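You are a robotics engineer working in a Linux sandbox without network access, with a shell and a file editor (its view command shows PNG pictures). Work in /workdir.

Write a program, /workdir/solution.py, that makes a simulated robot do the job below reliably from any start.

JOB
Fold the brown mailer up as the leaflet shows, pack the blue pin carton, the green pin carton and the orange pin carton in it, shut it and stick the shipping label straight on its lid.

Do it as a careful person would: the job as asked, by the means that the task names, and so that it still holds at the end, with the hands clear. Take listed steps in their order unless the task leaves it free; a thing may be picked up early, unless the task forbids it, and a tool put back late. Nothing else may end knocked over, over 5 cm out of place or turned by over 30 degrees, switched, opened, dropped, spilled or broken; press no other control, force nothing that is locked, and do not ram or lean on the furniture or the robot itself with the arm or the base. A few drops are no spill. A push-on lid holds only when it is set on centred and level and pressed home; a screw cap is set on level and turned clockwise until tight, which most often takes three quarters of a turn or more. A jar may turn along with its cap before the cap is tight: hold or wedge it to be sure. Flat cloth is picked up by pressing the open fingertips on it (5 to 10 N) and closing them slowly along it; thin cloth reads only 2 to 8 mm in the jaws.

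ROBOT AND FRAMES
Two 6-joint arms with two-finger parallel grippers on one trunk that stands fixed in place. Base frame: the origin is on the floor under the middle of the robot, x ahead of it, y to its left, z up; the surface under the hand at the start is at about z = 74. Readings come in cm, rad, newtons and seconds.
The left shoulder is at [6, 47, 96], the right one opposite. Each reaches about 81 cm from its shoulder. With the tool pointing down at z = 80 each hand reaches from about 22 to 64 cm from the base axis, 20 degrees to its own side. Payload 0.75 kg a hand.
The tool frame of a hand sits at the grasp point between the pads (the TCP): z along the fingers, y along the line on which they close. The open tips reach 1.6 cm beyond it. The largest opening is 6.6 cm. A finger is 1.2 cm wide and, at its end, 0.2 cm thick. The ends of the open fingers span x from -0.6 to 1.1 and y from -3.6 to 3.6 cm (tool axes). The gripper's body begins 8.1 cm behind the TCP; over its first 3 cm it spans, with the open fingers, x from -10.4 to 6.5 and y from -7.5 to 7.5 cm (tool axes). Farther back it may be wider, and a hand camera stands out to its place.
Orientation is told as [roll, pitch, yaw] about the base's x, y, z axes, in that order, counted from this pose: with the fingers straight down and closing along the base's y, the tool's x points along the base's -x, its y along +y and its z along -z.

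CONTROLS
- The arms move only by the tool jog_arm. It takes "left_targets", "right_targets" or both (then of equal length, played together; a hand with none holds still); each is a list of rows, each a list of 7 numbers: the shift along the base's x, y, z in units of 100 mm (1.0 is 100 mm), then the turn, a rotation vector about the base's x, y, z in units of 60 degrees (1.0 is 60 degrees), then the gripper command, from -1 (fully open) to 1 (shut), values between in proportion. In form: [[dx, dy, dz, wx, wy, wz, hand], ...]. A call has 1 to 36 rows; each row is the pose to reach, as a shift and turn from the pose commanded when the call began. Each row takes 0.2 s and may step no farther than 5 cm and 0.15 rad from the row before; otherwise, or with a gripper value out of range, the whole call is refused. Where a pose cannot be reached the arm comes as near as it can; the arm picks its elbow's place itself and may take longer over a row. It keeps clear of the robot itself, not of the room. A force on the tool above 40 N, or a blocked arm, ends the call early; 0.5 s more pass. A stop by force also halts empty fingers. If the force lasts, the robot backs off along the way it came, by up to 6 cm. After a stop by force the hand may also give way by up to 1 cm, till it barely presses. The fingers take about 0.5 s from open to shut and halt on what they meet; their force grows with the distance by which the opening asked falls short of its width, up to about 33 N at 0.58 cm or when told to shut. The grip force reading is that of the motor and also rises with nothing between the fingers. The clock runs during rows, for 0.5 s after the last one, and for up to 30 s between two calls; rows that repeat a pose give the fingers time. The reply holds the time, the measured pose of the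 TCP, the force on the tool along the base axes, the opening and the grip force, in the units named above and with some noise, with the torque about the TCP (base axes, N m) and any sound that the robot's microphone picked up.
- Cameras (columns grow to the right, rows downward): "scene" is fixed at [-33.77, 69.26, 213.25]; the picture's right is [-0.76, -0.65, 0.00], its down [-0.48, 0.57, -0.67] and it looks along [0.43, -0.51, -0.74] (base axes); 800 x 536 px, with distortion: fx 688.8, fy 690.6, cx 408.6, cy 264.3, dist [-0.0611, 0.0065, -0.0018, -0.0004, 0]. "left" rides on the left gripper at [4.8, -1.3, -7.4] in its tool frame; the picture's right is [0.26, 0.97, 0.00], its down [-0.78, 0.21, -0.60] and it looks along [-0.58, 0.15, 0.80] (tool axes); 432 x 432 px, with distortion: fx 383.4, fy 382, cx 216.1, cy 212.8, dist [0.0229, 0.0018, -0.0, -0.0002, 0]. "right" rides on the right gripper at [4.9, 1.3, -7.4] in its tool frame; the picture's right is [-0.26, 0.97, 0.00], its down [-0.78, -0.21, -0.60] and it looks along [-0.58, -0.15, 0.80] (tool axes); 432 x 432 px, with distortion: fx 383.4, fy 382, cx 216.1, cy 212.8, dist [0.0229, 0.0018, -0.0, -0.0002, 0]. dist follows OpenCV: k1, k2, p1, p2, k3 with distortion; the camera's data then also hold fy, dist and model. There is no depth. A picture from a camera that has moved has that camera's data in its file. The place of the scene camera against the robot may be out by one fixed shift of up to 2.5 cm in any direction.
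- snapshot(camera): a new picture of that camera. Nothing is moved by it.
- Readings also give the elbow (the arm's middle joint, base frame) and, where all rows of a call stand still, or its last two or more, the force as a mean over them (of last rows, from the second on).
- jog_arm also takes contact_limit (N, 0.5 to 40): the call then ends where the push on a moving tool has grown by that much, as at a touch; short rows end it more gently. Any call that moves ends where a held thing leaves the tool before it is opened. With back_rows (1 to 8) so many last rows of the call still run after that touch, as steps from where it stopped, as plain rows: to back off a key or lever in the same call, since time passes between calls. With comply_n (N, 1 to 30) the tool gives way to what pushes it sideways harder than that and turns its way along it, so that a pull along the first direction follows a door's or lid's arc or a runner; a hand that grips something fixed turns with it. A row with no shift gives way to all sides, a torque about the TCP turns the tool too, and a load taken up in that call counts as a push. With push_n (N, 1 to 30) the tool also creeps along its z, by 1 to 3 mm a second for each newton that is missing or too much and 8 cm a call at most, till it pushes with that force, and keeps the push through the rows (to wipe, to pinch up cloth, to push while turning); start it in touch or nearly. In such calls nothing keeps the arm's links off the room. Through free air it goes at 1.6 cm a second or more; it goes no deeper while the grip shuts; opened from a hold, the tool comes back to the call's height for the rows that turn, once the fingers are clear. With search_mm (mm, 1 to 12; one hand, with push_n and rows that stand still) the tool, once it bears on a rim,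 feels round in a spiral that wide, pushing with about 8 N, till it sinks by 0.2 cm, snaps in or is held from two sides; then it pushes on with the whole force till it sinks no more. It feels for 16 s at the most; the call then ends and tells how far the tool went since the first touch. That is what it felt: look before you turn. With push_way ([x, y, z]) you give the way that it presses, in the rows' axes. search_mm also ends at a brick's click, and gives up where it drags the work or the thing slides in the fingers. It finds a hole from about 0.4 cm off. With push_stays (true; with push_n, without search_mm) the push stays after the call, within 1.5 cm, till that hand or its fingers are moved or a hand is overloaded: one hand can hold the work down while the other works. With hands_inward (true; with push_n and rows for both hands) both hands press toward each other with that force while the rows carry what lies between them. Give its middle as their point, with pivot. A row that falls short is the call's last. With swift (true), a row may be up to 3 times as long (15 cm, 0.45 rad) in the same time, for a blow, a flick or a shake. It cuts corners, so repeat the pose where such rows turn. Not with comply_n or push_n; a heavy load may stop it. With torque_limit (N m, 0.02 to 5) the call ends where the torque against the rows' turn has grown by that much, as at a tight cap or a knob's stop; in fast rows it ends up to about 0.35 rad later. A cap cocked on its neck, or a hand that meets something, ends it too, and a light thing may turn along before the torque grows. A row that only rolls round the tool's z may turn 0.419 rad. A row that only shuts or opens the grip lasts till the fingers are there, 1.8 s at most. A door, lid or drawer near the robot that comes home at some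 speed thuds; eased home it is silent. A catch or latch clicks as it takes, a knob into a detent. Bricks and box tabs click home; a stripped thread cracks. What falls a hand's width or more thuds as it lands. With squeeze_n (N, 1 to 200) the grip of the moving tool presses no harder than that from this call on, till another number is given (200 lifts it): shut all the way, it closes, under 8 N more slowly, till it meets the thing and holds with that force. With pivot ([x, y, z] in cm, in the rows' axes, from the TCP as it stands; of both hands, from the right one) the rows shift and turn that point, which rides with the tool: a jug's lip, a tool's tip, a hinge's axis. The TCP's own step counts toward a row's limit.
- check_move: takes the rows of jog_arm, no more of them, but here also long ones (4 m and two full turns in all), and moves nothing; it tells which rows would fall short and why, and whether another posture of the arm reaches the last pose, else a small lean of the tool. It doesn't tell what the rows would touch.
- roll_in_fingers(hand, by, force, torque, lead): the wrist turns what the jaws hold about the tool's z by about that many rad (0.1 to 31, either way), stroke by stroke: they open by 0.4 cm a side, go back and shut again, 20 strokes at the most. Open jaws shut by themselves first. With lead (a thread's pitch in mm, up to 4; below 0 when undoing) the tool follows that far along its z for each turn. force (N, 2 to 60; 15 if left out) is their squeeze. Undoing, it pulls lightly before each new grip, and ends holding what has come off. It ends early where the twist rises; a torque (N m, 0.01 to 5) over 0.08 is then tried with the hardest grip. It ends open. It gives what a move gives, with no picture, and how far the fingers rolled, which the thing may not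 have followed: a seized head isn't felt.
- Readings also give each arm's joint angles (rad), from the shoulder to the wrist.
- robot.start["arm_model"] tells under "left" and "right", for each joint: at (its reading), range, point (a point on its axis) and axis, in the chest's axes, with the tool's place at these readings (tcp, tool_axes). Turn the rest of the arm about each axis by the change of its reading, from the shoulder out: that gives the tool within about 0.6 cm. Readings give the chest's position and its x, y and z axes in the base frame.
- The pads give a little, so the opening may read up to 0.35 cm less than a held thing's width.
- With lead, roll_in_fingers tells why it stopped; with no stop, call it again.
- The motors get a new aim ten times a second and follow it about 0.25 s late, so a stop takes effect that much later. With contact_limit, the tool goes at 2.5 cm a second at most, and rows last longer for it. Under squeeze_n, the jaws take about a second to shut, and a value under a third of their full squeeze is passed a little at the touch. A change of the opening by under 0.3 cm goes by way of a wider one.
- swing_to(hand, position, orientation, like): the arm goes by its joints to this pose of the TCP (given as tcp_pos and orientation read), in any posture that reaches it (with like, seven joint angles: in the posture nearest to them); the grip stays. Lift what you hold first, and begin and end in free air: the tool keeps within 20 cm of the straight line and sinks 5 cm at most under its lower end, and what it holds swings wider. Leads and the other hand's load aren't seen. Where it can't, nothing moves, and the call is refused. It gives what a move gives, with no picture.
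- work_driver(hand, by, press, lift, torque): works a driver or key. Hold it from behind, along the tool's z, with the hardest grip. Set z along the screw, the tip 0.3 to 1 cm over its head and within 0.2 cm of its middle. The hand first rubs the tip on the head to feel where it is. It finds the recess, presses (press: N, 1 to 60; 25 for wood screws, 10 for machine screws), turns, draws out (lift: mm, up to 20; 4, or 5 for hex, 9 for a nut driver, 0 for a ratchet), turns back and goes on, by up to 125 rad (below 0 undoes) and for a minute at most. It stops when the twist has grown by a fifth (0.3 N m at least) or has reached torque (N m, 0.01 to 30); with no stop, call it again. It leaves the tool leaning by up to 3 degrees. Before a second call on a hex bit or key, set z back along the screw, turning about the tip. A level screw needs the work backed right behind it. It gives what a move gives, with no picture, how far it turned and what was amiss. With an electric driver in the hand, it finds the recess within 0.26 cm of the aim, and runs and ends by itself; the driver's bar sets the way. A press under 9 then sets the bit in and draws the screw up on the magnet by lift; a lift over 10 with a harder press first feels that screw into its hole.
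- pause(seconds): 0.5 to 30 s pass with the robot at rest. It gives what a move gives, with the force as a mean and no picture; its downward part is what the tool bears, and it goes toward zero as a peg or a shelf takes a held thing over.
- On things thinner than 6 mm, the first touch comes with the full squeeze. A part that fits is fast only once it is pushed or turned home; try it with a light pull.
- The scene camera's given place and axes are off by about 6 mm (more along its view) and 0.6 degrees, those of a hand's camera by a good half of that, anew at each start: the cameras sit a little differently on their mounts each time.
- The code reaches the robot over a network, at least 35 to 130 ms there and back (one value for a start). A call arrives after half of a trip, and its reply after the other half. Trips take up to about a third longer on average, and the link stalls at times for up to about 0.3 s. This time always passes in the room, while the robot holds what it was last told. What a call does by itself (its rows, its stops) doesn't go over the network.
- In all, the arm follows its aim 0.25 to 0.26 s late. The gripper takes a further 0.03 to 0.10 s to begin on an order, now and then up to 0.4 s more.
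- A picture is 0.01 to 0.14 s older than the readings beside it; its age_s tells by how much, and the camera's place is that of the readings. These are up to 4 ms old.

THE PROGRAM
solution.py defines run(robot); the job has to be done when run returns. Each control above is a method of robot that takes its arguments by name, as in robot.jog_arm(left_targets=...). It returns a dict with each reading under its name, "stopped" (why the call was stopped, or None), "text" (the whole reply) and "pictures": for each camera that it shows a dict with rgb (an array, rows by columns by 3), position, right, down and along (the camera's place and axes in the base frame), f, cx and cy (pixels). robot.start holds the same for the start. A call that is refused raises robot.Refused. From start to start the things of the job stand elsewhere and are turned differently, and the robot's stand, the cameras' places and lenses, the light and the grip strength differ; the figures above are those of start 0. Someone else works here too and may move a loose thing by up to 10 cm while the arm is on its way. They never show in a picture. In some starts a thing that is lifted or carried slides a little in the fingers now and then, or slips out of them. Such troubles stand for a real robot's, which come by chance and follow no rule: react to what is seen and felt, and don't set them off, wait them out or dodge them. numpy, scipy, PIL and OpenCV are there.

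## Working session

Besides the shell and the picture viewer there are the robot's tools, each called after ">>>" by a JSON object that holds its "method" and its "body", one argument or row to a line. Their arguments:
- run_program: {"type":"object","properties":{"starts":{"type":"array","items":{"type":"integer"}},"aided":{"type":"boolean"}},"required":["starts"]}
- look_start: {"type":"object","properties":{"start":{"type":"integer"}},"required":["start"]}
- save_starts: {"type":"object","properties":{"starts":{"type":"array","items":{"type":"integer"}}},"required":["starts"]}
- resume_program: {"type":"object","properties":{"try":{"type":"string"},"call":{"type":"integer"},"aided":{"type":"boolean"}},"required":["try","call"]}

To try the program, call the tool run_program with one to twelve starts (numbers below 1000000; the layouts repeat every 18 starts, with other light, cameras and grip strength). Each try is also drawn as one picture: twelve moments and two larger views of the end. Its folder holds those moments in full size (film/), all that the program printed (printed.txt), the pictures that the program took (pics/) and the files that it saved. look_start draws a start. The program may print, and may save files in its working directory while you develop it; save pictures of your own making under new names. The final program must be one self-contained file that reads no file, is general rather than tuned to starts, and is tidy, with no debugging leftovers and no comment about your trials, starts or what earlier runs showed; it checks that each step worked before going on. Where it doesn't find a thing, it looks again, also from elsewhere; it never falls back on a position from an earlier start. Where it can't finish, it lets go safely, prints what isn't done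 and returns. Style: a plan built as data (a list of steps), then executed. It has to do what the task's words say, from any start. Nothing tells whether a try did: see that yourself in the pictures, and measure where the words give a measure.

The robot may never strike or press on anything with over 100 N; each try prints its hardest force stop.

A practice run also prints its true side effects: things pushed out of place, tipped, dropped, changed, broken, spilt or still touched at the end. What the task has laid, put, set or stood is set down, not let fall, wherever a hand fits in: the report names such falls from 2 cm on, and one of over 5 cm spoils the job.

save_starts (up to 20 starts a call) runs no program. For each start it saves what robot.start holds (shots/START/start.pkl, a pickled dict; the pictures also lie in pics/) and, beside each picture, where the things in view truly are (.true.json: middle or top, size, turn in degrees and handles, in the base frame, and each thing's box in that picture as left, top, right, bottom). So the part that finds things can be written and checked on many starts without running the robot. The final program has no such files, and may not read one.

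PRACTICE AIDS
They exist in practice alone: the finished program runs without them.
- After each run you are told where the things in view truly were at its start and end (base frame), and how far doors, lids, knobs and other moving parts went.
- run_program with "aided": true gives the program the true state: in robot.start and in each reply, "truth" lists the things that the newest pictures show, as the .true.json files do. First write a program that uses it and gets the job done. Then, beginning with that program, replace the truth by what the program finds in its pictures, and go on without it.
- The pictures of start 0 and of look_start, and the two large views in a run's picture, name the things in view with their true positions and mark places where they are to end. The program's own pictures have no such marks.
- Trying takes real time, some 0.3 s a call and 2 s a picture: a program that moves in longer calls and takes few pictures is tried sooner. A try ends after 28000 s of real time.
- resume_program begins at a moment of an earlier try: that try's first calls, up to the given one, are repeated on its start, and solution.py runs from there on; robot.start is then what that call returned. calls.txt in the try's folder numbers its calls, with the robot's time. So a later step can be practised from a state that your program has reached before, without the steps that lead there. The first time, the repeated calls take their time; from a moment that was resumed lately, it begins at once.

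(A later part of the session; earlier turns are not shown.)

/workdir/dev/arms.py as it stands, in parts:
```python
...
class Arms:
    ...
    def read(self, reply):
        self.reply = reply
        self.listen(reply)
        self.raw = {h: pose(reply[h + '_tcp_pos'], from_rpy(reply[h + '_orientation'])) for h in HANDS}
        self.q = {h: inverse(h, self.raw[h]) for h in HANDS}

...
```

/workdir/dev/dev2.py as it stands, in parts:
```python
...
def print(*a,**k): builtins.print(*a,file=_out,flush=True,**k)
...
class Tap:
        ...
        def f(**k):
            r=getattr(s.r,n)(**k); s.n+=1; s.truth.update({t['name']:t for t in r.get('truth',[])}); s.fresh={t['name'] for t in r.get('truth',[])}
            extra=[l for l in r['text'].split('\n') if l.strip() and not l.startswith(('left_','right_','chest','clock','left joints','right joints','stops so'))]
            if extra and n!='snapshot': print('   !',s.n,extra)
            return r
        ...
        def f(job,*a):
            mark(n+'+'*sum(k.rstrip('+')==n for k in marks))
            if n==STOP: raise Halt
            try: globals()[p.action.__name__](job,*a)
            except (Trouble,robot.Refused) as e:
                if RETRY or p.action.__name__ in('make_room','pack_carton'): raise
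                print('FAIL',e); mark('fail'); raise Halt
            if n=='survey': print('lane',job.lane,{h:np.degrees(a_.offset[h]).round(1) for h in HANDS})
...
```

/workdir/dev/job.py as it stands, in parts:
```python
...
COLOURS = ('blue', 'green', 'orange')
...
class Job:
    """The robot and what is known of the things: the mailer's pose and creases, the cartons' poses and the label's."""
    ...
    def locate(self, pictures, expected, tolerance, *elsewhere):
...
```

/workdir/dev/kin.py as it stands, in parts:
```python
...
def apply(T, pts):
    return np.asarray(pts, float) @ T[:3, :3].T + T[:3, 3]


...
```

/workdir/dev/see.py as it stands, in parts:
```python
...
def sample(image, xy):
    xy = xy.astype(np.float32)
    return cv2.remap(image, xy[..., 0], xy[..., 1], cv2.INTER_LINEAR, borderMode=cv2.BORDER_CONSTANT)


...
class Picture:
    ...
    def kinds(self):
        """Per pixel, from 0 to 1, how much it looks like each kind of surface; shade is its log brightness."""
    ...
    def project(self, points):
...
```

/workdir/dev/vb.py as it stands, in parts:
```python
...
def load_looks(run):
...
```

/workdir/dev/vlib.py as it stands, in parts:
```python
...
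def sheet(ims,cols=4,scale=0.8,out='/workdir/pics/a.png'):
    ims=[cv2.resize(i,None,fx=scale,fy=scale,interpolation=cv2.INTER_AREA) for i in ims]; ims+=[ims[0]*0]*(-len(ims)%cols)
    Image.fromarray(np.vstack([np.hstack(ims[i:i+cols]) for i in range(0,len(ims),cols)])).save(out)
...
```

```bash
cd /workdir/dev; cat > v6.py <<'EOF'
# python3 v6.py RUN... +step : every hypothesis of logged looks
exec(open('/workdir/dev/vb.py').read().split("if __name__")[0]); exec(open('/workdir/dev/job.py').read())
ab=lambda k:k if ' ' not in k else k[0].upper()+''.join(w[0] for w in k.split()[1:])
_fit=fit_mailer; FITS=[]
def fit_mailer(*a,**k): FITS.append(_fit(*a,**k)); return FITS[-1]
steps=[a[1:] for a in sys.argv if a[0]=='+']
for run in [a for a in sys.argv[1:] if a[0] not in '-+']:
    L,B,pics=load_looks(run)
    for i,e in enumerate(L):
        if steps and not any(s==e['step'] for s in steps) or not e['expected']: continue
        P=pics(e); job=Job.__new__(Job); job.tray,job.folds=e['prior'][0],dict(e['prior'][1]); FITS.clear()
        ok=job.locate(P,e["expected"],0.06); Bt,f,fresh=e['true']
        print(run[-7:],i,e['step'],'true',[round(f.get(k,-99)) for k in e['expected']],'took',[round(job.folds[k]) for k in e['expected']],' | '.join(f"{[round(x.folds[k]) for k in e['expected']]} {x.flaw:.3f} {x.matched} {x.share:.2f}" for x in FITS))
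EOF
(python3 v6.py 091_start{25,31,32,33} +fold_tuck +start_wings +fold_wings +shut_lid > /tmp/a.txt) & python3 v6.py 091_start{34,35,41} +fold_tuck +start_wings +fold_wings +shut_lid > /tmp/b.txt; wait; cat /tmp/a.txt /tmp/b.txt; cat vb.py | head -20
```

```text
start25 23 fold_tuck true [56, 2] took [2, 7] [53, 4] 0.025 387 0.87 | [53, 5] 0.025 391 0.90 | [2, 7] 0.023 346 0.81 | [53, 4] 0.025 386 0.87 | [2, 7] 0.022 346 0.81
start31 23 fold_tuck true [57, -1] took [55, 1] [55, 1] 0.016 451 0.93
start31 24 start_wings true [33, 33] took [33, 32] [33, 32] 0.019 400 0.89
start31 25 fold_wings true [0, 94, 93] took [16, 92, 93] [16, 92, 93] 0.059 438 0.91 | [16, 92, 93] 0.059 436 0.91 | [-6, 95, 95] 0.175 206 0.46 | [16, 33, 93] 0.077 403 0.84 | [17, 92, 33] 0.077 404 0.85 | [1, 34, 30] 0.217 205 0.48
start31 26 shut_lid true [91, 88] took [90, 90] [90, 90] 0.004 412 0.88
start32 24 fold_tuck true [57, -1] took [55, 1] [55, 1] 0.016 398 0.88
start32 25 start_wings true [33, 33] took [33, 32] [33, 32] 0.026 400 0.89 | [33, 32] 0.026 409 0.91 | [1, 32] 0.040 364 0.83 | [33, 2] 0.037 383 0.85 | [1, 1] 0.051 342 0.78
start32 26 fold_wings true [-1, 94, 94] took [23, 94, 92] [23, 94, 92] 0.047 451 0.93 | [22, 94, 92] 0.047 456 0.93 | [7, 94, 93] 0.188 209 0.48 | [22, 32, 92] 0.064 424 0.87 | [22, 94, 32] 0.064 419 0.89 | [0, 33, 32] 0.327 199 0.49
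start32 27 shut_lid true [91, 88] took [91, 90] [91, 90] 0.001 398 0.89
start33 23 fold_tuck true [57, 0] took [54, 2] [54, 3] 0.021 369 0.88 | [54, 2] 0.021 364 0.88 | [0, 3] 0.028 316 0.81 | [54, 2] 0.021 368 0.88 | [1, 2] 0.027 313 0.81
start33 24 start_wings true [32, 33] took [31, 32] [31, 32] 0.023 426 0.92 | [31, 32] 0.023 424 0.92 | [2, 32] 0.037 386 0.85 | [31, -1] 0.037 392 0.86 | [2, 0] 0.051 355 0.79
start33 25 fold_wings true [-1, 94, 93] took [21, 93, 91] [21, 94, 91] 0.040 463 0.92 | [21, 93, 91] 0.040 458 0.92 | [2, 93, 91] 0.238 220 0.48 | [21, 31, 91] 0.058 435 0.86 | [21, 94, 32] 0.056 438 0.90 | [2, 31, 32] 0.357 216 0.52
start33 26 shut_lid true [91, 88] took [91, 90] [91, 90] 0.001 365 0.88
start34 23 fold_tuck true [56, -1] took [53, 3] [53, 3] 0.014 458 0.91
start34 24 start_wings true [32, 33] took [32, 32] [32, 32] 0.020 333 0.89 | [32, 32] 0.020 295 0.89 | [0, 32] 0.035 295 0.81 | [32, 1] 0.033 316 0.84 | [0, 1] 0.049 285 0.76
start34 25 fold_wings true [-1, 94, 94] took [20, 95, 92] [20, 95, 93] 0.035 428 0.91 | [20, 95, 92] 0.035 432 0.91 | [6, 93, 93] 0.203 181 0.41 | [20, 32, 92] 0.052 396 0.83 | [20, 95, 31] 0.051 404 0.88 | [5, 32, 32] 0.301 185 0.47
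start34 26 shut_lid true [91, 88] took [90, 90] [90, 90] 0.001 381 0.87
start35 24 fold_tuck true [57, -1] took [53, 3] [53, 3] 0.023 406 0.89 | [53, 3] 0.022 402 0.88 | [1, 3] 0.030 312 0.80 | [53, 3] 0.023 411 0.89 | [1, 3] 0.030 315 0.80
start35 25 start_wings true [32, 33] took [32, 33] [32, 33] 0.023 363 0.87 | [32, 33] 0.023 365 0.88 | [0, 34] 0.037 346 0.82 | [32, 10] 0.029 314 0.85 | [0, 10] 0.043 331 0.81
start35 26 fold_wings true [1, 94, 94] took [3, 32, 33] [18, 95, 93] 0.068 437 0.91 | [18, 95, 92] 0.068 423 0.91 | [4, 95, 95] 0.167 190 0.45 | [18, 32, 92] 0.084 405 0.86 | [18, 94, 35] 0.085 410 0.86 | [7, 32, 35] 0.199 188 0.50
start35 27 fold_wings true [1, 94, 94] took [18, 94, 94] [18, 94, 94] 0.045 854 0.88 | [18, 93, 94] 0.045 845 0.87 | [-1, 92, 94] 0.288 345 0.44 | [18, 32, 94] 0.062 805 0.83 | [18, 94, 32] 0.061 808 0.85 | [2, 33, 32] 0.317 341 0.47
start35 28 shut_lid true [91, 88] took [90, 90] [90, 90] 0.002 360 0.90
start41 25 fold_tuck true [57, 0] took [55, 1] [55, 1] 0.048 424 0.85 | [55, 0] 0.048 426 0.86 | [1, 1] 0.051 348 0.78 | [55, 1] 0.048 422 0.85 | [1, 0] 0.051 347 0.78
start41 26 start_wings true [32, 33] took [32, 33] [32, 33] 0.059 391 0.83 | [32, 33] 0.059 375 0.84 | [1, 33] 0.069 351 0.76 | [32, 2] 0.070 372 0.79 | [2, 1] 0.079 333 0.73
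start41 27 fold_wings true [-1, 95, 95] took [1, 32, 33] [21, 96, 92] 0.134 442 0.89 | [21, 96, 92] 0.134 439 0.89 | [8, 95, 93] 0.211 217 0.46 | [21, 31, 92] 0.152 425 0.82 | [21, 94, 33] 0.152 414 0.84 | [9, 32, 34] 0.254 218 0.49
start41 28 fold_wings true [-1, 95, 95] took [1, 32, 33] [22, 93, 94] 0.098 913 0.86 | [22, 93, 94] 0.098 920 0.86 | [7, 94, 95] 0.301 464 0.44 | [21, 33, 94] 0.114 883 0.80 | [21, 95, 30] 0.116 886 0.83 | [7, 31, 33] 0.351 463 0.45
start41 29 fold_wings true [-1, 95, 95] took [1, 32, 33] [22, 93, 94] 0.098 913 0.86 | [22, 93, 94] 0.098 920 0.86 | [7, 94, 95] 0.301 464 0.44 | [21, 33, 94] 0.114 883 0.80 | [21, 95, 30] 0.116 886 0.83 | [7, 31, 33] 0.351 463 0.45
start41 30 shut_lid true [91, 88] took [91, 90] [91, 90] 0.019 387 0.85
# python3 vb.py RUN b|l i j k...
exec(open('/workdir/dev/vlib.py').read())
def load_looks(run):
    C,L,B=pickle.load(open(glob.glob(f'/workdir/runs/{run}*')[0]+'/looks.pkl','rb')); cams={}
    for h in HANDS: cams[h]=Camera.__new__(Camera); cams[h].__dict__.update(C[h])
    def pics(e):
        out=[]
        for h,rgb,q in e['pics']:
            p=Picture.__new__(Picture); p.camera,p.rgb,p.q,p.play=cams[h],rgb,q,np.zeros(6); p.place(); out.append(p)
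        return out
    return L,B,pics
if __name__=='__main__' and len(sys.argv)>2:
    ims=[]
    for spec in sys.argv[1:]:
        run,kind,idx=spec.split(':'); L,B,pics=load_looks(run)
        for i in map(int,idx.split(',')):
            if kind=='b': ims+=[np.clip(p.rgb*p.camera.gain,0,255).astype(np.uint8) for p in pics(B[i])]
            else: ims+=[overlay(p,Fit(*L[i]['fit'])) for p in pics(L[i])]
    sheet(ims,min(4,len(ims)),0.75 if len(ims)>3 else 1)
```

```bash
cd /workdir/dev; sed -n 136,185p job.py; grep -h "left the tool" ../runs/0{8,9}*/out.txt | cut -c1-200 | head -20; grep -l "carton is not in the hand" ../runs/0{7,8,9}*/out.txt
```

```text
# ---- Finding things and making room ----

def survey(job):
    """Looks the table over from many postures: finds the things, and the errors of the arms and cameras with them."""
    pictures = [p for view in SURVEY for p in job.photograph(**{h: job.view(h, *view) for h in HANDS})]
    own = {h: [p for p in pictures if p.camera.hand == h] for h in HANDS}
    for hand, camera in job.cameras.items():
        camera.balance(own[hand])
    guess = search_mailer(pictures, {}, (31, -2), 24, range(-46, 47, 4))
    fit = fit_mailer(pictures, guess, {}, dict.fromkeys(NAMES, 0.1), (48, 40, 32, 24, 16, 10, 6, 4, 3, 3), leeway=4, calibrate=True)
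    if fit.share < 0.6 or fit.matched < 400:
        raise Trouble('the flat mailer was not found')
    job.tray, job.folds = level(*fit.tray[:2, 3], TABLE, heading(fit.tray)), fit.folds
    job.arms.offset = {h: camera.error[:6] for h, camera in job.cameras.items()}
    job.arms.aim = {h: job.arms.at(h) for h in HANDS}
    job.table = np.max(mosaic(own['left'], (0, 0), (75, 80), 1.0, TABLE, lambda p: p.kinds['table']), 0) > 0.5
    job.cartons = {c: find_block(own['left'][:3], c, CARTON, (42, 35, TABLE + 0.8), 32) for c in COLOURS}
    job.label = find_block(own['right'][:3], 'label', LABEL, (44, -44, FEEDER_TOP), 24)
    for colour in COLOURS:
        if job.cartons[colour] is None:
            find_carton(job, colour)
    if job.label is None:
        find_label(job)
    feeder = apply(job.label, [[u, v, 0] for u in (-3.4, 8.6) for v in (-5.9, 5.9)])
    job.lane = float(np.clip(feeder[:, 1].max() + 36.3, 4.5, 12))


def seek(job, hand, name, size, known, height):
    """Looks for a carton or the label where it was, and then all over the hand's side of the table."""
    s = SIDE[hand]
    spots = [] if known is None else [(known[0, 3], s * known[1, 3])] * 2
    for i, (x, y) in enumerate(spots + [(x, y) for y in (48, 32, 16, 0) for x in (30, 48)]):
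        views = [job.view(hand, (x - back * cos(down), y - back * sin(down), height + 29), (x, y, height), down)
                 for back in (9, 15, 3, 21) for down in np.array([0, -30, 30, -60, -90]) - 45 * (i == 1)]
        picture = job.photograph(**{hand: next((T for T in views if roomy(hand, T)), aside(hand))})
        T = find_block(picture, name, size, (x, s * y, height), 16)
        if T is not None:
            return T
    raise Trouble(f'the {name}{" carton" * (name != "label")} was not found')


def find_carton(job, colour):
    job.cartons[colour] = seek(job, 'left', colour, CARTON, job.cartons[colour], TABLE + 0.8)


def find_label(job):
    job.label = seek(job, 'right', 'label', LABEL, job.label, FEEDER_TOP)

   ! 195 ['stopped in row 3 (left hand): the held thing left the tool; the commanded pose is now the measured one']
   ! 197 ['stopped in row 4 (left hand): the held thing left the tool; the commanded pose is now the measured one']
   ! 198 ['stopped in row 1 (left hand): the held thing left the tool; the commanded pose is now the measured one']
   ! 200 ['stopped in row 14 (left hand): the held thing left the tool; the commanded pose is now the measured one']
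   ! 142 ['stopped in row 3 (right hand): the held thing left the tool; the commanded pose is now the measured one']
   ! 145 ['stopped in row 8 (right hand): the held thing left the tool; the commanded pose is now the measured one']
   ! 205 ['stopped in row 2 (left hand): the held thing left the tool; the commanded pose is now the measured one']
   ! 242 ['stopped in row 2 (left hand): the held thing left the tool; the commanded pose is now the measured one']
   ! 359 ['stopped in row 5 (left hand): the held thing left the tool; the commanded pose is now the measured one']
   ! 352 ['stopped in row 17 (left hand): the held thing left the tool; the commanded pose is now the measured one']
   ! 402 ['stopped in row 5 (left hand): the held thing left the tool; the commanded pose is now the measured one']
   ! 34 ['stopped in row 7 (left hand): the held thing left the tool; the commanded pose is now the measured one']
   ! 313 ['stopped in row 11 (left hand): the held thing left the tool; the commanded pose is now the measured one']
   ! 168 ['stopped in row 2 (right hand): the held thing left the tool; the commanded pose is now the measured one']
   ! 235 ['stopped in row 2 (left hand): the held thing left the tool; the commanded pose is now the measured one']
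   ! 183 ['stopped in row 2 (right hand): the held thing left the tool; the commanded pose is now the measured one']
   ! 293 ['stopped in row 20 (left hand): the held thing left the tool; the commanded pose is now the measured one']
   ! 323 ['stopped in row 17 (left hand): the held thing left the tool; the commanded pose is now the measured one']
   ! 208 ['stopped in row 6 (right hand): the held thing left the tool; the commanded pose is now the measured one']
   ! 293 ['stopped in row 7 (left hand): the held thing left the tool; the commanded pose is now the measured one']
../runs/075_start2/out.txt
../runs/076_start3/out.txt
../runs/076_start7/out.txt
../runs/077_start7/out.txt
../runs/086_start1/out.txt
../runs/086_start10/out.txt
../runs/086_start13/out.txt
../runs/088_start18/out.txt
../runs/088_start20/out.txt
../runs/088_start26/out.txt
../runs/088_start27/out.txt
../runs/091_start19/out.txt
../runs/091_start28/out.txt
../runs/091_start41/out.txt
```

```bash
cd /workdir/dev; for f in $(grep -l "carton is not in the hand" ../runs/08[68]*/out.txt ../runs/091*/out.txt); do echo "## $f"; grep -B4 -A4 "carton is not in the hand" $f | cut -c1-170 | sed 's/|.*//' ; done | head -120
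```

```text
## ../runs/086_start1/out.txt
 .[30] grasp_carton:244 l: e[-0.1  0.2 -0. ] F[-1.  0.  2.] w6.59 
HOVER 5 green [45.27 30.78] [45.21 30.8 ] -2 [0.59 1.  ] ([44.9, 31.0, 74.8], -2.0)
 .[32] grasp_carton:248 l: e[-0.   0.1  0.1] F[2. 0. 2.] w5.51 
 .[33] grasp_carton:250 l: e[0.6 0.3 1. ] F[-4.  5. 18.] w0.0 
make room: the carton is not in the hand
 .[34] recover:890 l: e[-0.  -0.3  0. ] F[ 0. -1. -1.] w2.51 r: e[-0. -0.  0.] F[-2. -2. -0.] w6.59 
 .[35] recover:891 l: e[-0.   0.1 -0.2] F[-1. -1. -2.] w2.51 r: e[ 0.1 -0.1 -0.3] F[-0.  1. -2.] w6.59 
== make_room+ call 35 t 34.0
BLOCK 6 green (array([39.04, 32.14]), -3) ([38.8, 32.3, 74.8], -3.0, 0)
## ../runs/086_start10/out.txt
 .[38] grasp_carton:244 l: e[ 0.1 -0.  -0.1] F[ 0. -1.  2.] w6.56 
HOVER 7 blue [54.52 21.35] [54.47 21.31] -43 [0.57 1.  ] ([54.7, 21.0, 74.8], -43.0)
 .[40] grasp_carton:248 l: e[0. 0. 0.] F[0. 1. 2.] w5.49 
 .[41] grasp_carton:250 l: e[ 0.1 -0.   0.1] F[0. 0. 1.] w0.0 
make room: the carton is not in the hand
 .[42] recover:890 l: e[ 0. -0. -0.] F[ 2. -0.  1.] w2.5 r: e[-0.  -0.  -0.1] F[3. 2. 0.] w6.6 
 .[43] recover:891 l: e[ 0.1  0.1 -0.4] F[ 1.  1. -2.] w2.5 r: e[-0.1 -0.  -0.5] F[-1. -2. -3.] w6.6 
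== make_room+ call 43 t 46.9
BLOCK 8 blue (array([62.15, 16.32]), -39) ([62.2, 16.0, 74.8], -39.0, 0)
## ../runs/086_start13/out.txt
 .[30] grasp_carton:244 l: e[-0.1  0.1  0. ] F[-1. -1.  1.] w6.6 
HOVER 5 blue [50.59 32.9 ] [50.49 32.94] 30 [0.59 1.  ] ([50.4, 32.8, 74.8], 30.0)
 .[32] grasp_carton:248 l: e[-0.1  0.1  0.1] F[1. 1. 1.] w5.5 
 .[33] grasp_carton:250 l: e[-0.1 -0.1 -0. ] F[ 0. -0.  1.] w0.0 
make room: the carton is not in the hand
 .[34] recover:890 l: e[ 0.  -0.1 -0. ] F[ 1. -1.  2.] w2.5 r: e[ 0.  0. -0.] F[ 0. -0.  1.] w6.6 
 .[35] recover:891 l: e[-0.1 -0.  -0.3] F[ 0.  1. -2.] w2.5 r: e[ 0.  -0.1 -0.4] F[-1. -0. -2.] w6.6 
== make_room+ call 35 t 37.2
BLOCK 6 blue (array([56.64, 39.52]), 27) ([56.4, 39.5, 74.8], 27.0, 0)
## ../runs/088_start18/out.txt
 .[30] grasp_carton:249 l: e[ 0.1 -0.1 -0.1] F[ 0. -0.  2.] w6.6 
HOVER 5 green [40.53 23.41] [40.61 23.43] -8 [0.59 1.  ] ([39.7, 23.6, 74.8], -7.0)
 .[32] grasp_carton:253 l: e[ 0.  -0.  -0.2] F[ 1. -0.  1.] w5.5 
 .[33] grasp_carton:255 l: e[-0.   0.  -0.2] F[ 1. -2.  5.] w0.0 
make room: the carton is not in the hand
 .[34] recover:919 l: e[0.1 0.5 0. ] F[-1.  3.  6.] w2.42 r: e[-0.1 -0.  -0. ] F[-2. -2. -1.] w6.6 
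 .[35] recover:920 l: e[-0.2 -0.  -0.6] F[-1.  0. -2.] w2.5 r: e[-0.1  0.1 -0.3] F[ 1.  1. -3.] w6.6 
== make_room+ call 35 t 37.0
BLOCK 6 green (array([41.73, 31.66]), -12) ([40.9, 31.8, 74.8], -12.0, 0)
--
 .[350] grasp_carton:253 l: e[ 0.  0. -0.] F[ 0. -0.  2.] w5.52 
 .[351] grasp_carton:255 l: e[ 0.1 -0.  -0.1] F[-3. -0.  8.] w2.96 
   ! 352 ['stopped in row 17 (left hand): the held thing left the tool; the commanded pose is now the measured one']
 .[353] pack_carton:692 l: e[0.3 0.2 0.7] F[-4.  3.  0.] w0.0 
pack carton: the carton is not in the hand
 .[354] recover:919 l: e[-0.1  0.1 -0.2] F[ 2. -3.  0.] w2.5 r: e[ 0.  0. -0.] F[0. 1. 1.] w5.52 
 .[355] recover:920 l: e[ 0.1  0.1 -0.3] F[-1.  1. -2.] w2.5 r: e[ 0.1 -0.1 -0. ] F[-0.  1. -2.] w5.52 
LOOK 27 [358] lr ok=True flaw=0.000 m=214 sh=0.84 e[ 0.52 -0.3 ] y-0.7 Lfe=90-10 Rfe=90-6 Rt=80-7 Rw=5-5
== pack_carton3+ call 358 t 612.1
## ../runs/088_start20/out.txt
 .[32] grasp_carton:253 l: e[-0.2 -0.  -0.1] F[1. 1. 1.] w5.53 
 .[33] grasp_carton:255 l: e[-0.3  0.  -0.2] F[1. 0. 7.] w2.96 
   ! 34 ['stopped in row 7 (left hand): the held thing left the tool; the commanded pose is now the measured one']
 .[35] make_room:282 l: e[-0.5 -0.  -0.3] F[ 1.  1. -2.] w0.0 
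make room: the carton is not in the hand
 .[36] recover:919 l: e[-0.   0.1  0. ] F[ 0.  1. -2.] w2.5 r: e[ 0.  0. -0.] F[2. 1. 0.] w6.6 
 .[37] recover:920 l: e[0.1 0.  0.1] F[-1.  0. -1.] w2.5 r: e[-0.1 -0.2 -0.4] F[ 1.  1. -2.] w6.6 
== make_room+ call 37 t 38.6
BLOCK 6 orange (array([25.92, 45.45]), 37) ([26.7, 45.2, 74.8], 37.0, 0)
--
 .[311] grasp_carton:253 l: e[ 0.1 -0.   0. ] F[ 0. -0.  2.] w5.49 
 .[312] grasp_carton:255 l: e[ 0.   0.1 -0.1] F[ 0. -1.  5.] w2.96 
   ! 313 ['stopped in row 11 (left hand): the held thing left the tool; the commanded pose is now the measured one']
 .[314] pack_carton:692 l: e[0.2 0.1 0.2] F[-4.  4.  0.] w0.0 
pack carton: the carton is not in the hand
 .[315] recover:919 l: e[-0.   0.1 -0.1] F[-1.  0.  0.] w2.5 r: e[ 0.2 -0.   0.1] F[ 1.  2. -0.] w5.53 
 .[316] recover:920 l: e[ 0.1  0.1 -0.7] F[-1.  0. -3.] w2.5 r: e[ 0.2 -0.   0.1] F[ 1.  0. -2.] w5.53 
LOOK 23 [319] lr ok=True flaw=0.004 m=244 sh=0.79 e[-0.42  0.41] y0.4 Lfe=90-11 Rfe=90-11 Rt=80-5
== pack_carton+ call 319 t 537.8
## ../runs/088_start26/out.txt
 .[291] grasp_carton:253 l: e[-0.1  0.2 -0.1] F[1. 0. 1.] w5.51 
 .[292] grasp_carton:255 l: e[-0.1 -0.  -0.2] F[1. 1. 5.] w2.96 
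   ! 293 ['stopped in row 20 (left hand): the held thing left the tool; the commanded pose is now the measured one']
 .[294] pack_carton:692 l: e[ 0.3 -0.1  1.1] F[-4.  5.  0.] w0.0 
pack carton: the carton is not in the hand
 .[295] recover:919 l: e[ 0.2  0.1 -0.5] F[ 4. -5. -1.] w2.5 r: e[-0. -0.  0.] F[-0. -0. -0.] w5.53 
 .[296] recover:920 l: e[ 0.3 -0.2  0.3] F[ 0. -0. -2.] w2.5 r: e[ 0.1 -0.2 -0.1] F[-0.  1. -2.] w5.53 
LOOK 25 [299] lr ok=True flaw=0.005 m=219 sh=0.87 e[-0.48 -0.13] y-0.1 Lfe=90-7 Rfe=90-10 Rt=79-7
== pack_carton2+ call 299 t 486.1
--
 .[320] grasp_carton:253 l: e[ 0.  -0.2  0.8] F[0. 0. 1.] w5.47 
 .[322] grasp_carton:255 l: e[-0.1 -0.   0. ] F[-1.  0.  6.] w2.96 
   ! 323 ['stopped in row 17 (left hand): the held thing left the tool; the commanded pose is now the measured one']
 .[324] pack_carton:692 l: e[ 0.3  0.6 -1.1] F[-4.  7.  0.] w0.0 
pack carton: the carton is not in the hand
 .[325] recover:919 l: e[-0.1  0.2 -1.4] F[-1. -2.  1.] w2.5 r: e[0. 0. 0.] F[1. 1. 1.] w6.43 
 .[326] recover:920 l: e[-0.2  1.3 -2.7] F[ 4. -6. -1.] w2.5 r: e[-0.1 -0.  -0.1] F[ 0.  0. -1.] w6.43 
LOOK 28 [329] lr ok=True flaw=0.009 m=225 sh=0.88 e[-0.48 -0.14] y-0.1 Lfe=90-9 Rfe=90-11 Rt=79-7
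== pack_carton3+ call 329 t 524.8
## ../runs/088_start27/out.txt
 .[290] grasp_carton:253 l: e[0.2 0.2 0.2] F[1. 0. 1.] w5.52 
 .[292] grasp_carton:255 l: e[-0.   0.1 -0. ] F[ 2. -0.  4.] w2.96 
   ! 293 ['stopped in row 7 (left hand): the held thing left the tool; the commanded pose is now the measured one']
 .[294] pack_carton:692 l: e[ 0.1 -0.  -0.1] F[-3.  4. -0.] w0.0 
pack carton: the carton is not in the hand
 .[295] recover:919 l: e[ 0.3  0.  -0.1] F[ 0. -0.  2.] w2.48 r: e[0. 0. 0.] F[2. 0. 0.] w5.52 
 .[296] recover:920 l: e[-0.1  0.2 -0.7] F[ 0.  0. -1.] w2.48 r: e[-0.  -0.2 -0. ] F[-0.  1. -2.] w5.52 
LOOK 23 [299] lr ok=True flaw=0.007 m=247 sh=0.78 e[0.64 0.39] y0.5 Lfe=90-7 Rfe=90-8 Rt=80-5 Rw=6-5
== pack_carton+ call 299 t 496.1
## ../runs/091_start19/out.txt
 .[38] grasp_carton:249 l: e[0.  0.1 0. ] F[ 0. -0.  1.] w6.54 
HOVER 7 blue [54.   19.36] [54.   19.38] -32 [0.59 1.  ] ([53.7, 19.5, 74.8], -32.0)
 .[40] grasp_carton:253 l: e[-0.   0.1  0.1] F[ 0. -0.  1.] w5.55 
 .[41] grasp_carton:255 l: e[ 0.   0.  -0.1] F[-0.  1.  1.] w0.0 
make room: the carton is not in the hand
 .[42] recover:928 l: e[-0.  0. -0.] F[-2.  1.  0.] w2.5 r: e[-0. -0.  0.] F[-0. -1.  1.] w6.59 
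 .[43] recover:929 l: e[-0.1  0.  -0.5] F[-1. -0. -2.] w2.5 r: e[ 0.1  0.1 -0.3] F[ 0. -0. -2.] w6.59 
== make_room+ call 43 t 44.7
BLOCK 8 blue (array([58.6 , 27.61]), -29) ([58.1, 27.9, 74.8], -29.0, 0)
## ../runs/091_start28/out.txt
 .[30] grasp_carton:249 l: e[-0.   0.3 -0.6] F[-0. -0.  1.] w6.59 
HOVER 5 green [32.94 29.  ] [33.07 28.77] 25 [0.59 1.  ] ([34.9, 28.2, 74.8], 24.0)
 .[32] grasp_carton:253 l: e[-0.1  0.2 -0.5] F[ 1.  0. -0.] w5.5 
 .[34] grasp_carton:255 l: e[-0.3  0.2 -0.2] F[-1.  0.  1.] w0.0 
make room: the carton is not in the hand
 .[35] recover:928 l: e[-0.1 -0.  -0. ] F[ 1. -1. -1.] w2.5 r: e[-0.   0.  -0.1] F[ 3.  2. -0.] w6.59 
 .[36] recover:929 l: e[ 0.1 -0.1  0.1] F[-0.  0. -2.] w2.5 r: e[ 0.1  0.1 -0.5] F[-0. -0. -2.] w6.59 
== make_room+ call 36 t 37.1
BLOCK 6 green (array([42.22, 27.53]), 23) ([42.5, 27.1, 74.8], 22.0, 0)
```

```bash
cd /workdir/dev; for r in 088_start18 088_start26 088_start20 088_start27 091_start41; do echo "## $r"; grep -A14 "pack carton: the carton is not" ../runs/$r/out.txt | grep "BLOCK\|LOOK\|^==" | cut -c1-150; tail -1 ../runs/$r/out.txt | cut -c1-100; done; cat ../runs/088_start26/printed.txt | tail -5 | cut -c1-400; sed -n 1,40p model.py
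```

```text
## 088_start18
LOOK 27 [358] lr ok=True flaw=0.000 m=214 sh=0.84 e[ 0.52 -0.3 ] y-0.7 Lfe=90-10 Rfe=90-6 Rt=80-7 Rw=5-5
== pack_carton3+ call 358 t 612.1
LOOK 28 [360] l ok=True flaw=0.000 m=87 sh=0.86 e[ 0.51 -0.35] y-0.6 Lfe=90-10 Rfe=90-6 Rt=80-7 Rw=5-5
BLOCK 19 blue (array([37.12, 35.92]), -35) ([36.3, 36.1, 74.8], -35.0, 0)
== fold_tuck call 371 t 632.0
 .[445] stand_clear:929 l: e[ 0.1 -0.4  0.6] F[ 3. -3.  1.] w6.38 r: e[ 0.   0.  -0.1] F[-2. -2.  1.
## 088_start26
LOOK 25 [299] lr ok=True flaw=0.005 m=219 sh=0.87 e[-0.48 -0.13] y-0.1 Lfe=90-7 Rfe=90-10 Rt=79-7
== pack_carton2+ call 299 t 486.1
LOOK 26 [301] l ok=True flaw=0.004 m=86 sh=0.84 e[-0.67  0.02] y-0.0 Lfe=90-8 Rfe=90-10 Rt=79-7
BLOCK 12 blue None ([35.5, 29.1, 74.8], -86.0, 0)
BLOCK 13 blue (array([35.16, 28.77]), -85) ([35.5, 29.1, 74.8], -86.0, 0)
LOOK 28 [329] lr ok=True flaw=0.009 m=225 sh=0.88 e[-0.48 -0.14] y-0.1 Lfe=90-9 Rfe=90-11 Rt=79-7
== pack_carton3+ call 329 t 524.8
LOOK 29 [331] l ok=True flaw=0.003 m=83 sh=0.88 e[-0.5  -0.23] y-0.0 Lfe=90-9 Rfe=90-11 Rt=79-7
BLOCK 17 orange None ([32.3, 36.6, 74.8], -62.0, 0)
BLOCK 18 orange None ([32.3, 36.6, 74.8], -62.0, 0)
BLOCK 19 orange (array([32.05, 36.17]), -62) ([32.3, 36.6, 74.8], -62.0, 0)
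 .[418] stand_clear:929 l: e[ 0.1  0.1 -0.3] F[ 2. -3. -0.] w6.43 r: e[-0.1  0.  -0.2] F[-3. -1. -1.
## 088_start20
LOOK 23 [319] lr ok=True flaw=0.004 m=244 sh=0.79 e[-0.42  0.41] y0.4 Lfe=90-11 Rfe=90-11 Rt=80-5
== pack_carton+ call 319 t 537.8
LOOK 24 [321] l ok=True flaw=0.007 m=117 sh=0.81 e[-0.47  0.42] y0.6 Lfe=90-11 Rfe=90-10 Rt=80-6
BLOCK 12 green (array([48.16, 42.2 ]), -21) ([48.9, 41.8, 74.8], -21.0, 0)
== pack_carton2 call 332 t 557.9
 .[450] stand_clear:929 l: e[ 0.2  0.1 -0.1] F[ 3. -3. -0.] w6.5 r: e[ 0.  -0.1 -0. ] F[-1. -0. -0.]
## 088_start27
LOOK 23 [299] lr ok=True flaw=0.007 m=247 sh=0.78 e[0.64 0.39] y0.5 Lfe=90-7 Rfe=90-8 Rt=80-5 Rw=6-5
== pack_carton+ call 299 t 496.1
LOOK 24 [301] l ok=True flaw=0.005 m=130 sh=0.79 e[0.53 0.32] y0.7 Lfe=90-10 Rfe=90-8 Rt=80-7 Rw=6-4
BLOCK 8 green (array([41.77, 33.84]), 6) ([41.4, 33.5, 74.8], 6.0, 0)
== pack_carton2 call 312 t 516.7
 .[450] stand_clear:929 l: e[ 0.1  0.2 -0.2] F[ 3. -3. -1.] w6.36 r: e[-0.1  0.   0. ] F[-1.  0. -1.
## 091_start41
LOOK 20 [251] lr ok=True flaw=0.005 m=269 sh=0.83 e[-0.61  0.4 ] y-0.2 Lfe=90-11 Rfe=90-9 Ri=100-4 Rt=79-5
== pack_carton+ call 251 t 426.7
LOOK 21 [253] l ok=True flaw=0.003 m=120 sh=0.81 e[-0.67  0.4 ] y-0.3 Lfe=90-11 Rfe=90-9 Rt=79-5
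BLOCK 10 green (array([34.32, 33.39]), -3) ([35.0, 33.3, 74.8], -3.0, 0)
== pack_carton2 call 262 t 445.6
 .[431] stand_clear:938 l: e[  3.9 -11.   -4.8] F[ 3. -2. -1.] w6.61 r: e[-1.3 -2.6 -0.4] F[-2. -2. 


def mirrored(half):
    return half + [(u, -v) for u, v in half[::-1]]


def mailer_panels():
    """Name -> (parent, point on the crease, crease axis, outline) in the flat blank: u toward the lid, v to the left."""
    panels = {
        'base': (None, (0, 0), (0, 1), mirrored([(-5.65, 10.82), (5.65, 10.82)])),
        'front': ('base', (-5.65, 0), (0, 1), mirrored([(-12.95, 10.52), (-5.65, 10.52)])),
        'back': ('base', (5.65, 0), (0, -1), mirrored([(5.65, 10.52), (12.96, 10.52)])),
        'lid': ('back', (12.96, 0), (0, -1), mirrored([(12.96, 9.65), (23.88, 9.65)])),
        'tuck': ('lid', (23.88, 0), (0, -1), mirrored([(23.88, 9.17), (28.2, 9.17), (29.3, 8.88), (30.1, 8.07), (30.4, 6.97)]))}
    ear = [(5.98, 10.49), (5.98, 15.35), (6.35, 15.73), (11.15, 15.73), (12.55, 13.4), (12.75, 10.49)]
    wing = [(13.25, 9.7), (13.65, 11.15), (14.3, 12.5), (15.2, 13.7), (16.45, 14.85), (18.05, 16.05), (20.95, 16.05), (23.1, 9.7)]
    for hand, s in SIDE.items():
        for name, parent, v0, outline in (
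                ('front ear', 'front', 10.49, [(-u, v) for u, v in ear[::-1]]), ('back ear', 'back', 10.49, ear), ('wing', 'lid', 9.7, wing),
                ('outer', 'base', 10.82, [(-5.82, 10.82), (-5.82, 18.13), (5.82, 18.13), (5.82, 10.82)]),
                ('top', hand + ' outer', 18.13, [(-5.4, 18.13), (-5.4, 18.82), (5.4, 18.82), (5.4, 18.13)]),
                ('inner', hand + ' top', 18.82, [(-5.37, 18.82), (-5.12, 25.97), (5.12, 25.97), (5.37, 18.82)])):
            panels[hand + ' ' + name] = (parent, (0, s * v0), (s, 0), [(u, s * v) for u, v in outline][::int(s)])
    return panels


PANELS = mailer_panels()
CARD = 0.3


def panel_frames(folds):
    """For each panel, the motion from the flat blank to its place when the creases stand at these angles (degrees)."""
    frames = {}
    for name, (parent, point, axis, _) in PANELS.items():
        R, p = turn(np.radians(folds.get(name, 0.0)) * np.r_[axis, 0.0]), np.r_[point, CARD / 2]
        frames[name] = frames.get(parent, np.eye(4)) @ pose(p - R @ p, R)
    return frames
```

```bash
cd /workdir/dev; cat > v7.py <<'EOF'
exec(open('/workdir/dev/vb.py').read().split("if __name__")[0]); exec(open('/workdir/dev/job.py').read())
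ims=[]
for run in sys.argv[1:]:
    L,B,pics=load_looks(run)
    for i,e in enumerate(L):
        if e['step'] not in('pack_carton','pack_carton2','pack_carton3','fold_tuck') or e['expected']: continue
        p=pics(e)[0]; T=e['fit'][0]
        grid=np.moveaxis(np.mgrid[-5:5:21j,-9:9:37j,3:3:1j],0,-1)[:,:,0]
        print(run,e['step'],{c:round(float(sample(p.kinds[c],p.project(apply(T,grid))).mean()*180),1) for c in COLOURS})
        if run==sys.argv[1]: ims.append(np.clip(p.rgb*p.camera.gain,0,255).astype(np.uint8))
sheet(ims,4,0.75)
EOF
python3 v7.py 091_start{31,32,33,34,35,41,25} 088_start{18,20,21}
```

```text
091_start31 pack_carton {'blue': 0.0, 'green': 0.0, 'orange': 1.1}
091_start31 pack_carton2 {'blue': 0.0, 'green': 12.9, 'orange': 0.0}
091_start31 pack_carton3 {'blue': 0.0, 'green': 0.0, 'orange': 27.4}
091_start31 fold_tuck {'blue': 29.8, 'green': 0.0, 'orange': 8.6}
091_start32 pack_carton {'blue': 0.0, 'green': 0.0, 'orange': 0.9}
091_start32 pack_carton2 {'blue': 0.0, 'green': 10.9, 'orange': 0.0}
091_start32 pack_carton3 {'blue': 0.0, 'green': 0.0, 'orange': 25.6}
091_start32 fold_tuck {'blue': 31.8, 'green': 3.7, 'orange': 6.7}
091_start33 pack_carton {'blue': 0.0, 'green': 0.0, 'orange': 0.4}
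091_start33 pack_carton2 {'blue': 0.0, 'green': 0.0, 'orange': 21.3}
091_start33 pack_carton3 {'blue': 24.5, 'green': 0.0, 'orange': 8.7}
091_start33 fold_tuck {'blue': 3.5, 'green': 31.4, 'orange': 9.7}
091_start34 pack_carton {'blue': 0.0, 'green': 0.0, 'orange': 0.3}
091_start34 pack_carton2 {'blue': 0.0, 'green': 16.6, 'orange': 0.0}
091_start34 pack_carton3 {'blue': 0.0, 'green': 4.7, 'orange': 24.0}
091_start34 fold_tuck {'blue': 33.1, 'green': 2.9, 'orange': 6.7}
091_start35 pack_carton {'blue': 0.0, 'green': 0.0, 'orange': 0.3}
091_start35 pack_carton2 {'blue': 14.2, 'green': 0.0, 'orange': 0.0}
091_start35 pack_carton3 {'blue': 0.0, 'green': 20.0, 'orange': 0.0}
091_start35 fold_tuck {'blue': 0.0, 'green': 6.2, 'orange': 30.6}
091_start41 pack_carton {'blue': 0.0, 'green': 0.0, 'orange': 1.7}
091_start41 pack_carton {'blue': 0.0, 'green': 0.0, 'orange': 1.4}
091_start41 pack_carton2 {'blue': 0.0, 'green': 9.6, 'orange': 0.3}
091_start41 pack_carton3 {'blue': 17.1, 'green': 0.0, 'orange': 0.1}
091_start41 fold_tuck {'blue': 0.3, 'green': 0.2, 'orange': 38.6}
091_start25 pack_carton {'blue': 0.0, 'green': 0.0, 'orange': 1.6}
091_start25 pack_carton2 {'blue': 21.4, 'green': 0.0, 'orange': 0.2}
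091_start25 pack_carton3 {'blue': 0.2, 'green': 0.0, 'orange': 26.7}
091_start25 fold_tuck {'blue': 2.1, 'green': 28.6, 'orange': 5.8}
091_start25 fold_tuck {'blue': 0.5, 'green': 28.4, 'orange': 5.7}
088_start18 pack_carton {'blue': 0.0, 'green': 0.0, 'orange': 0.5}
088_start18 pack_carton2 {'blue': 0.0, 'green': 15.0, 'orange': 0.0}
088_start18 pack_carton3 {'blue': 0.0, 'green': 0.0, 'orange': 28.9}
088_start18 pack_carton3 {'blue': 0.0, 'green': 0.0, 'orange': 27.4}
088_start18 fold_tuck {'blue': 34.0, 'green': 0.0, 'orange': 11.0}
088_start20 pack_carton {'blue': 0.0, 'green': 0.0, 'orange': 1.0}
088_start20 pack_carton {'blue': 0.0, 'green': 0.0, 'orange': 0.4}
088_start20 pack_carton2 {'blue': 0.0, 'green': 20.1, 'orange': 0.0}
088_start20 pack_carton3 {'blue': 0.0, 'green': 1.3, 'orange': 27.8}
088_start20 fold_tuck {'blue': 33.7, 'green': 0.0, 'orange': 6.2}
088_start21 pack_carton {'blue': 0.0, 'green': 0.0, 'orange': 2.7}
088_start21 pack_carton2 {'blue': 0.0, 'green': 0.0, 'orange': 24.9}
088_start21 pack_carton3 {'blue': 0.0, 'green': 22.6, 'orange': 8.6}
088_start21 fold_tuck {'blue': 31.1, 'green': 0.0, 'orange': 10.1}
```

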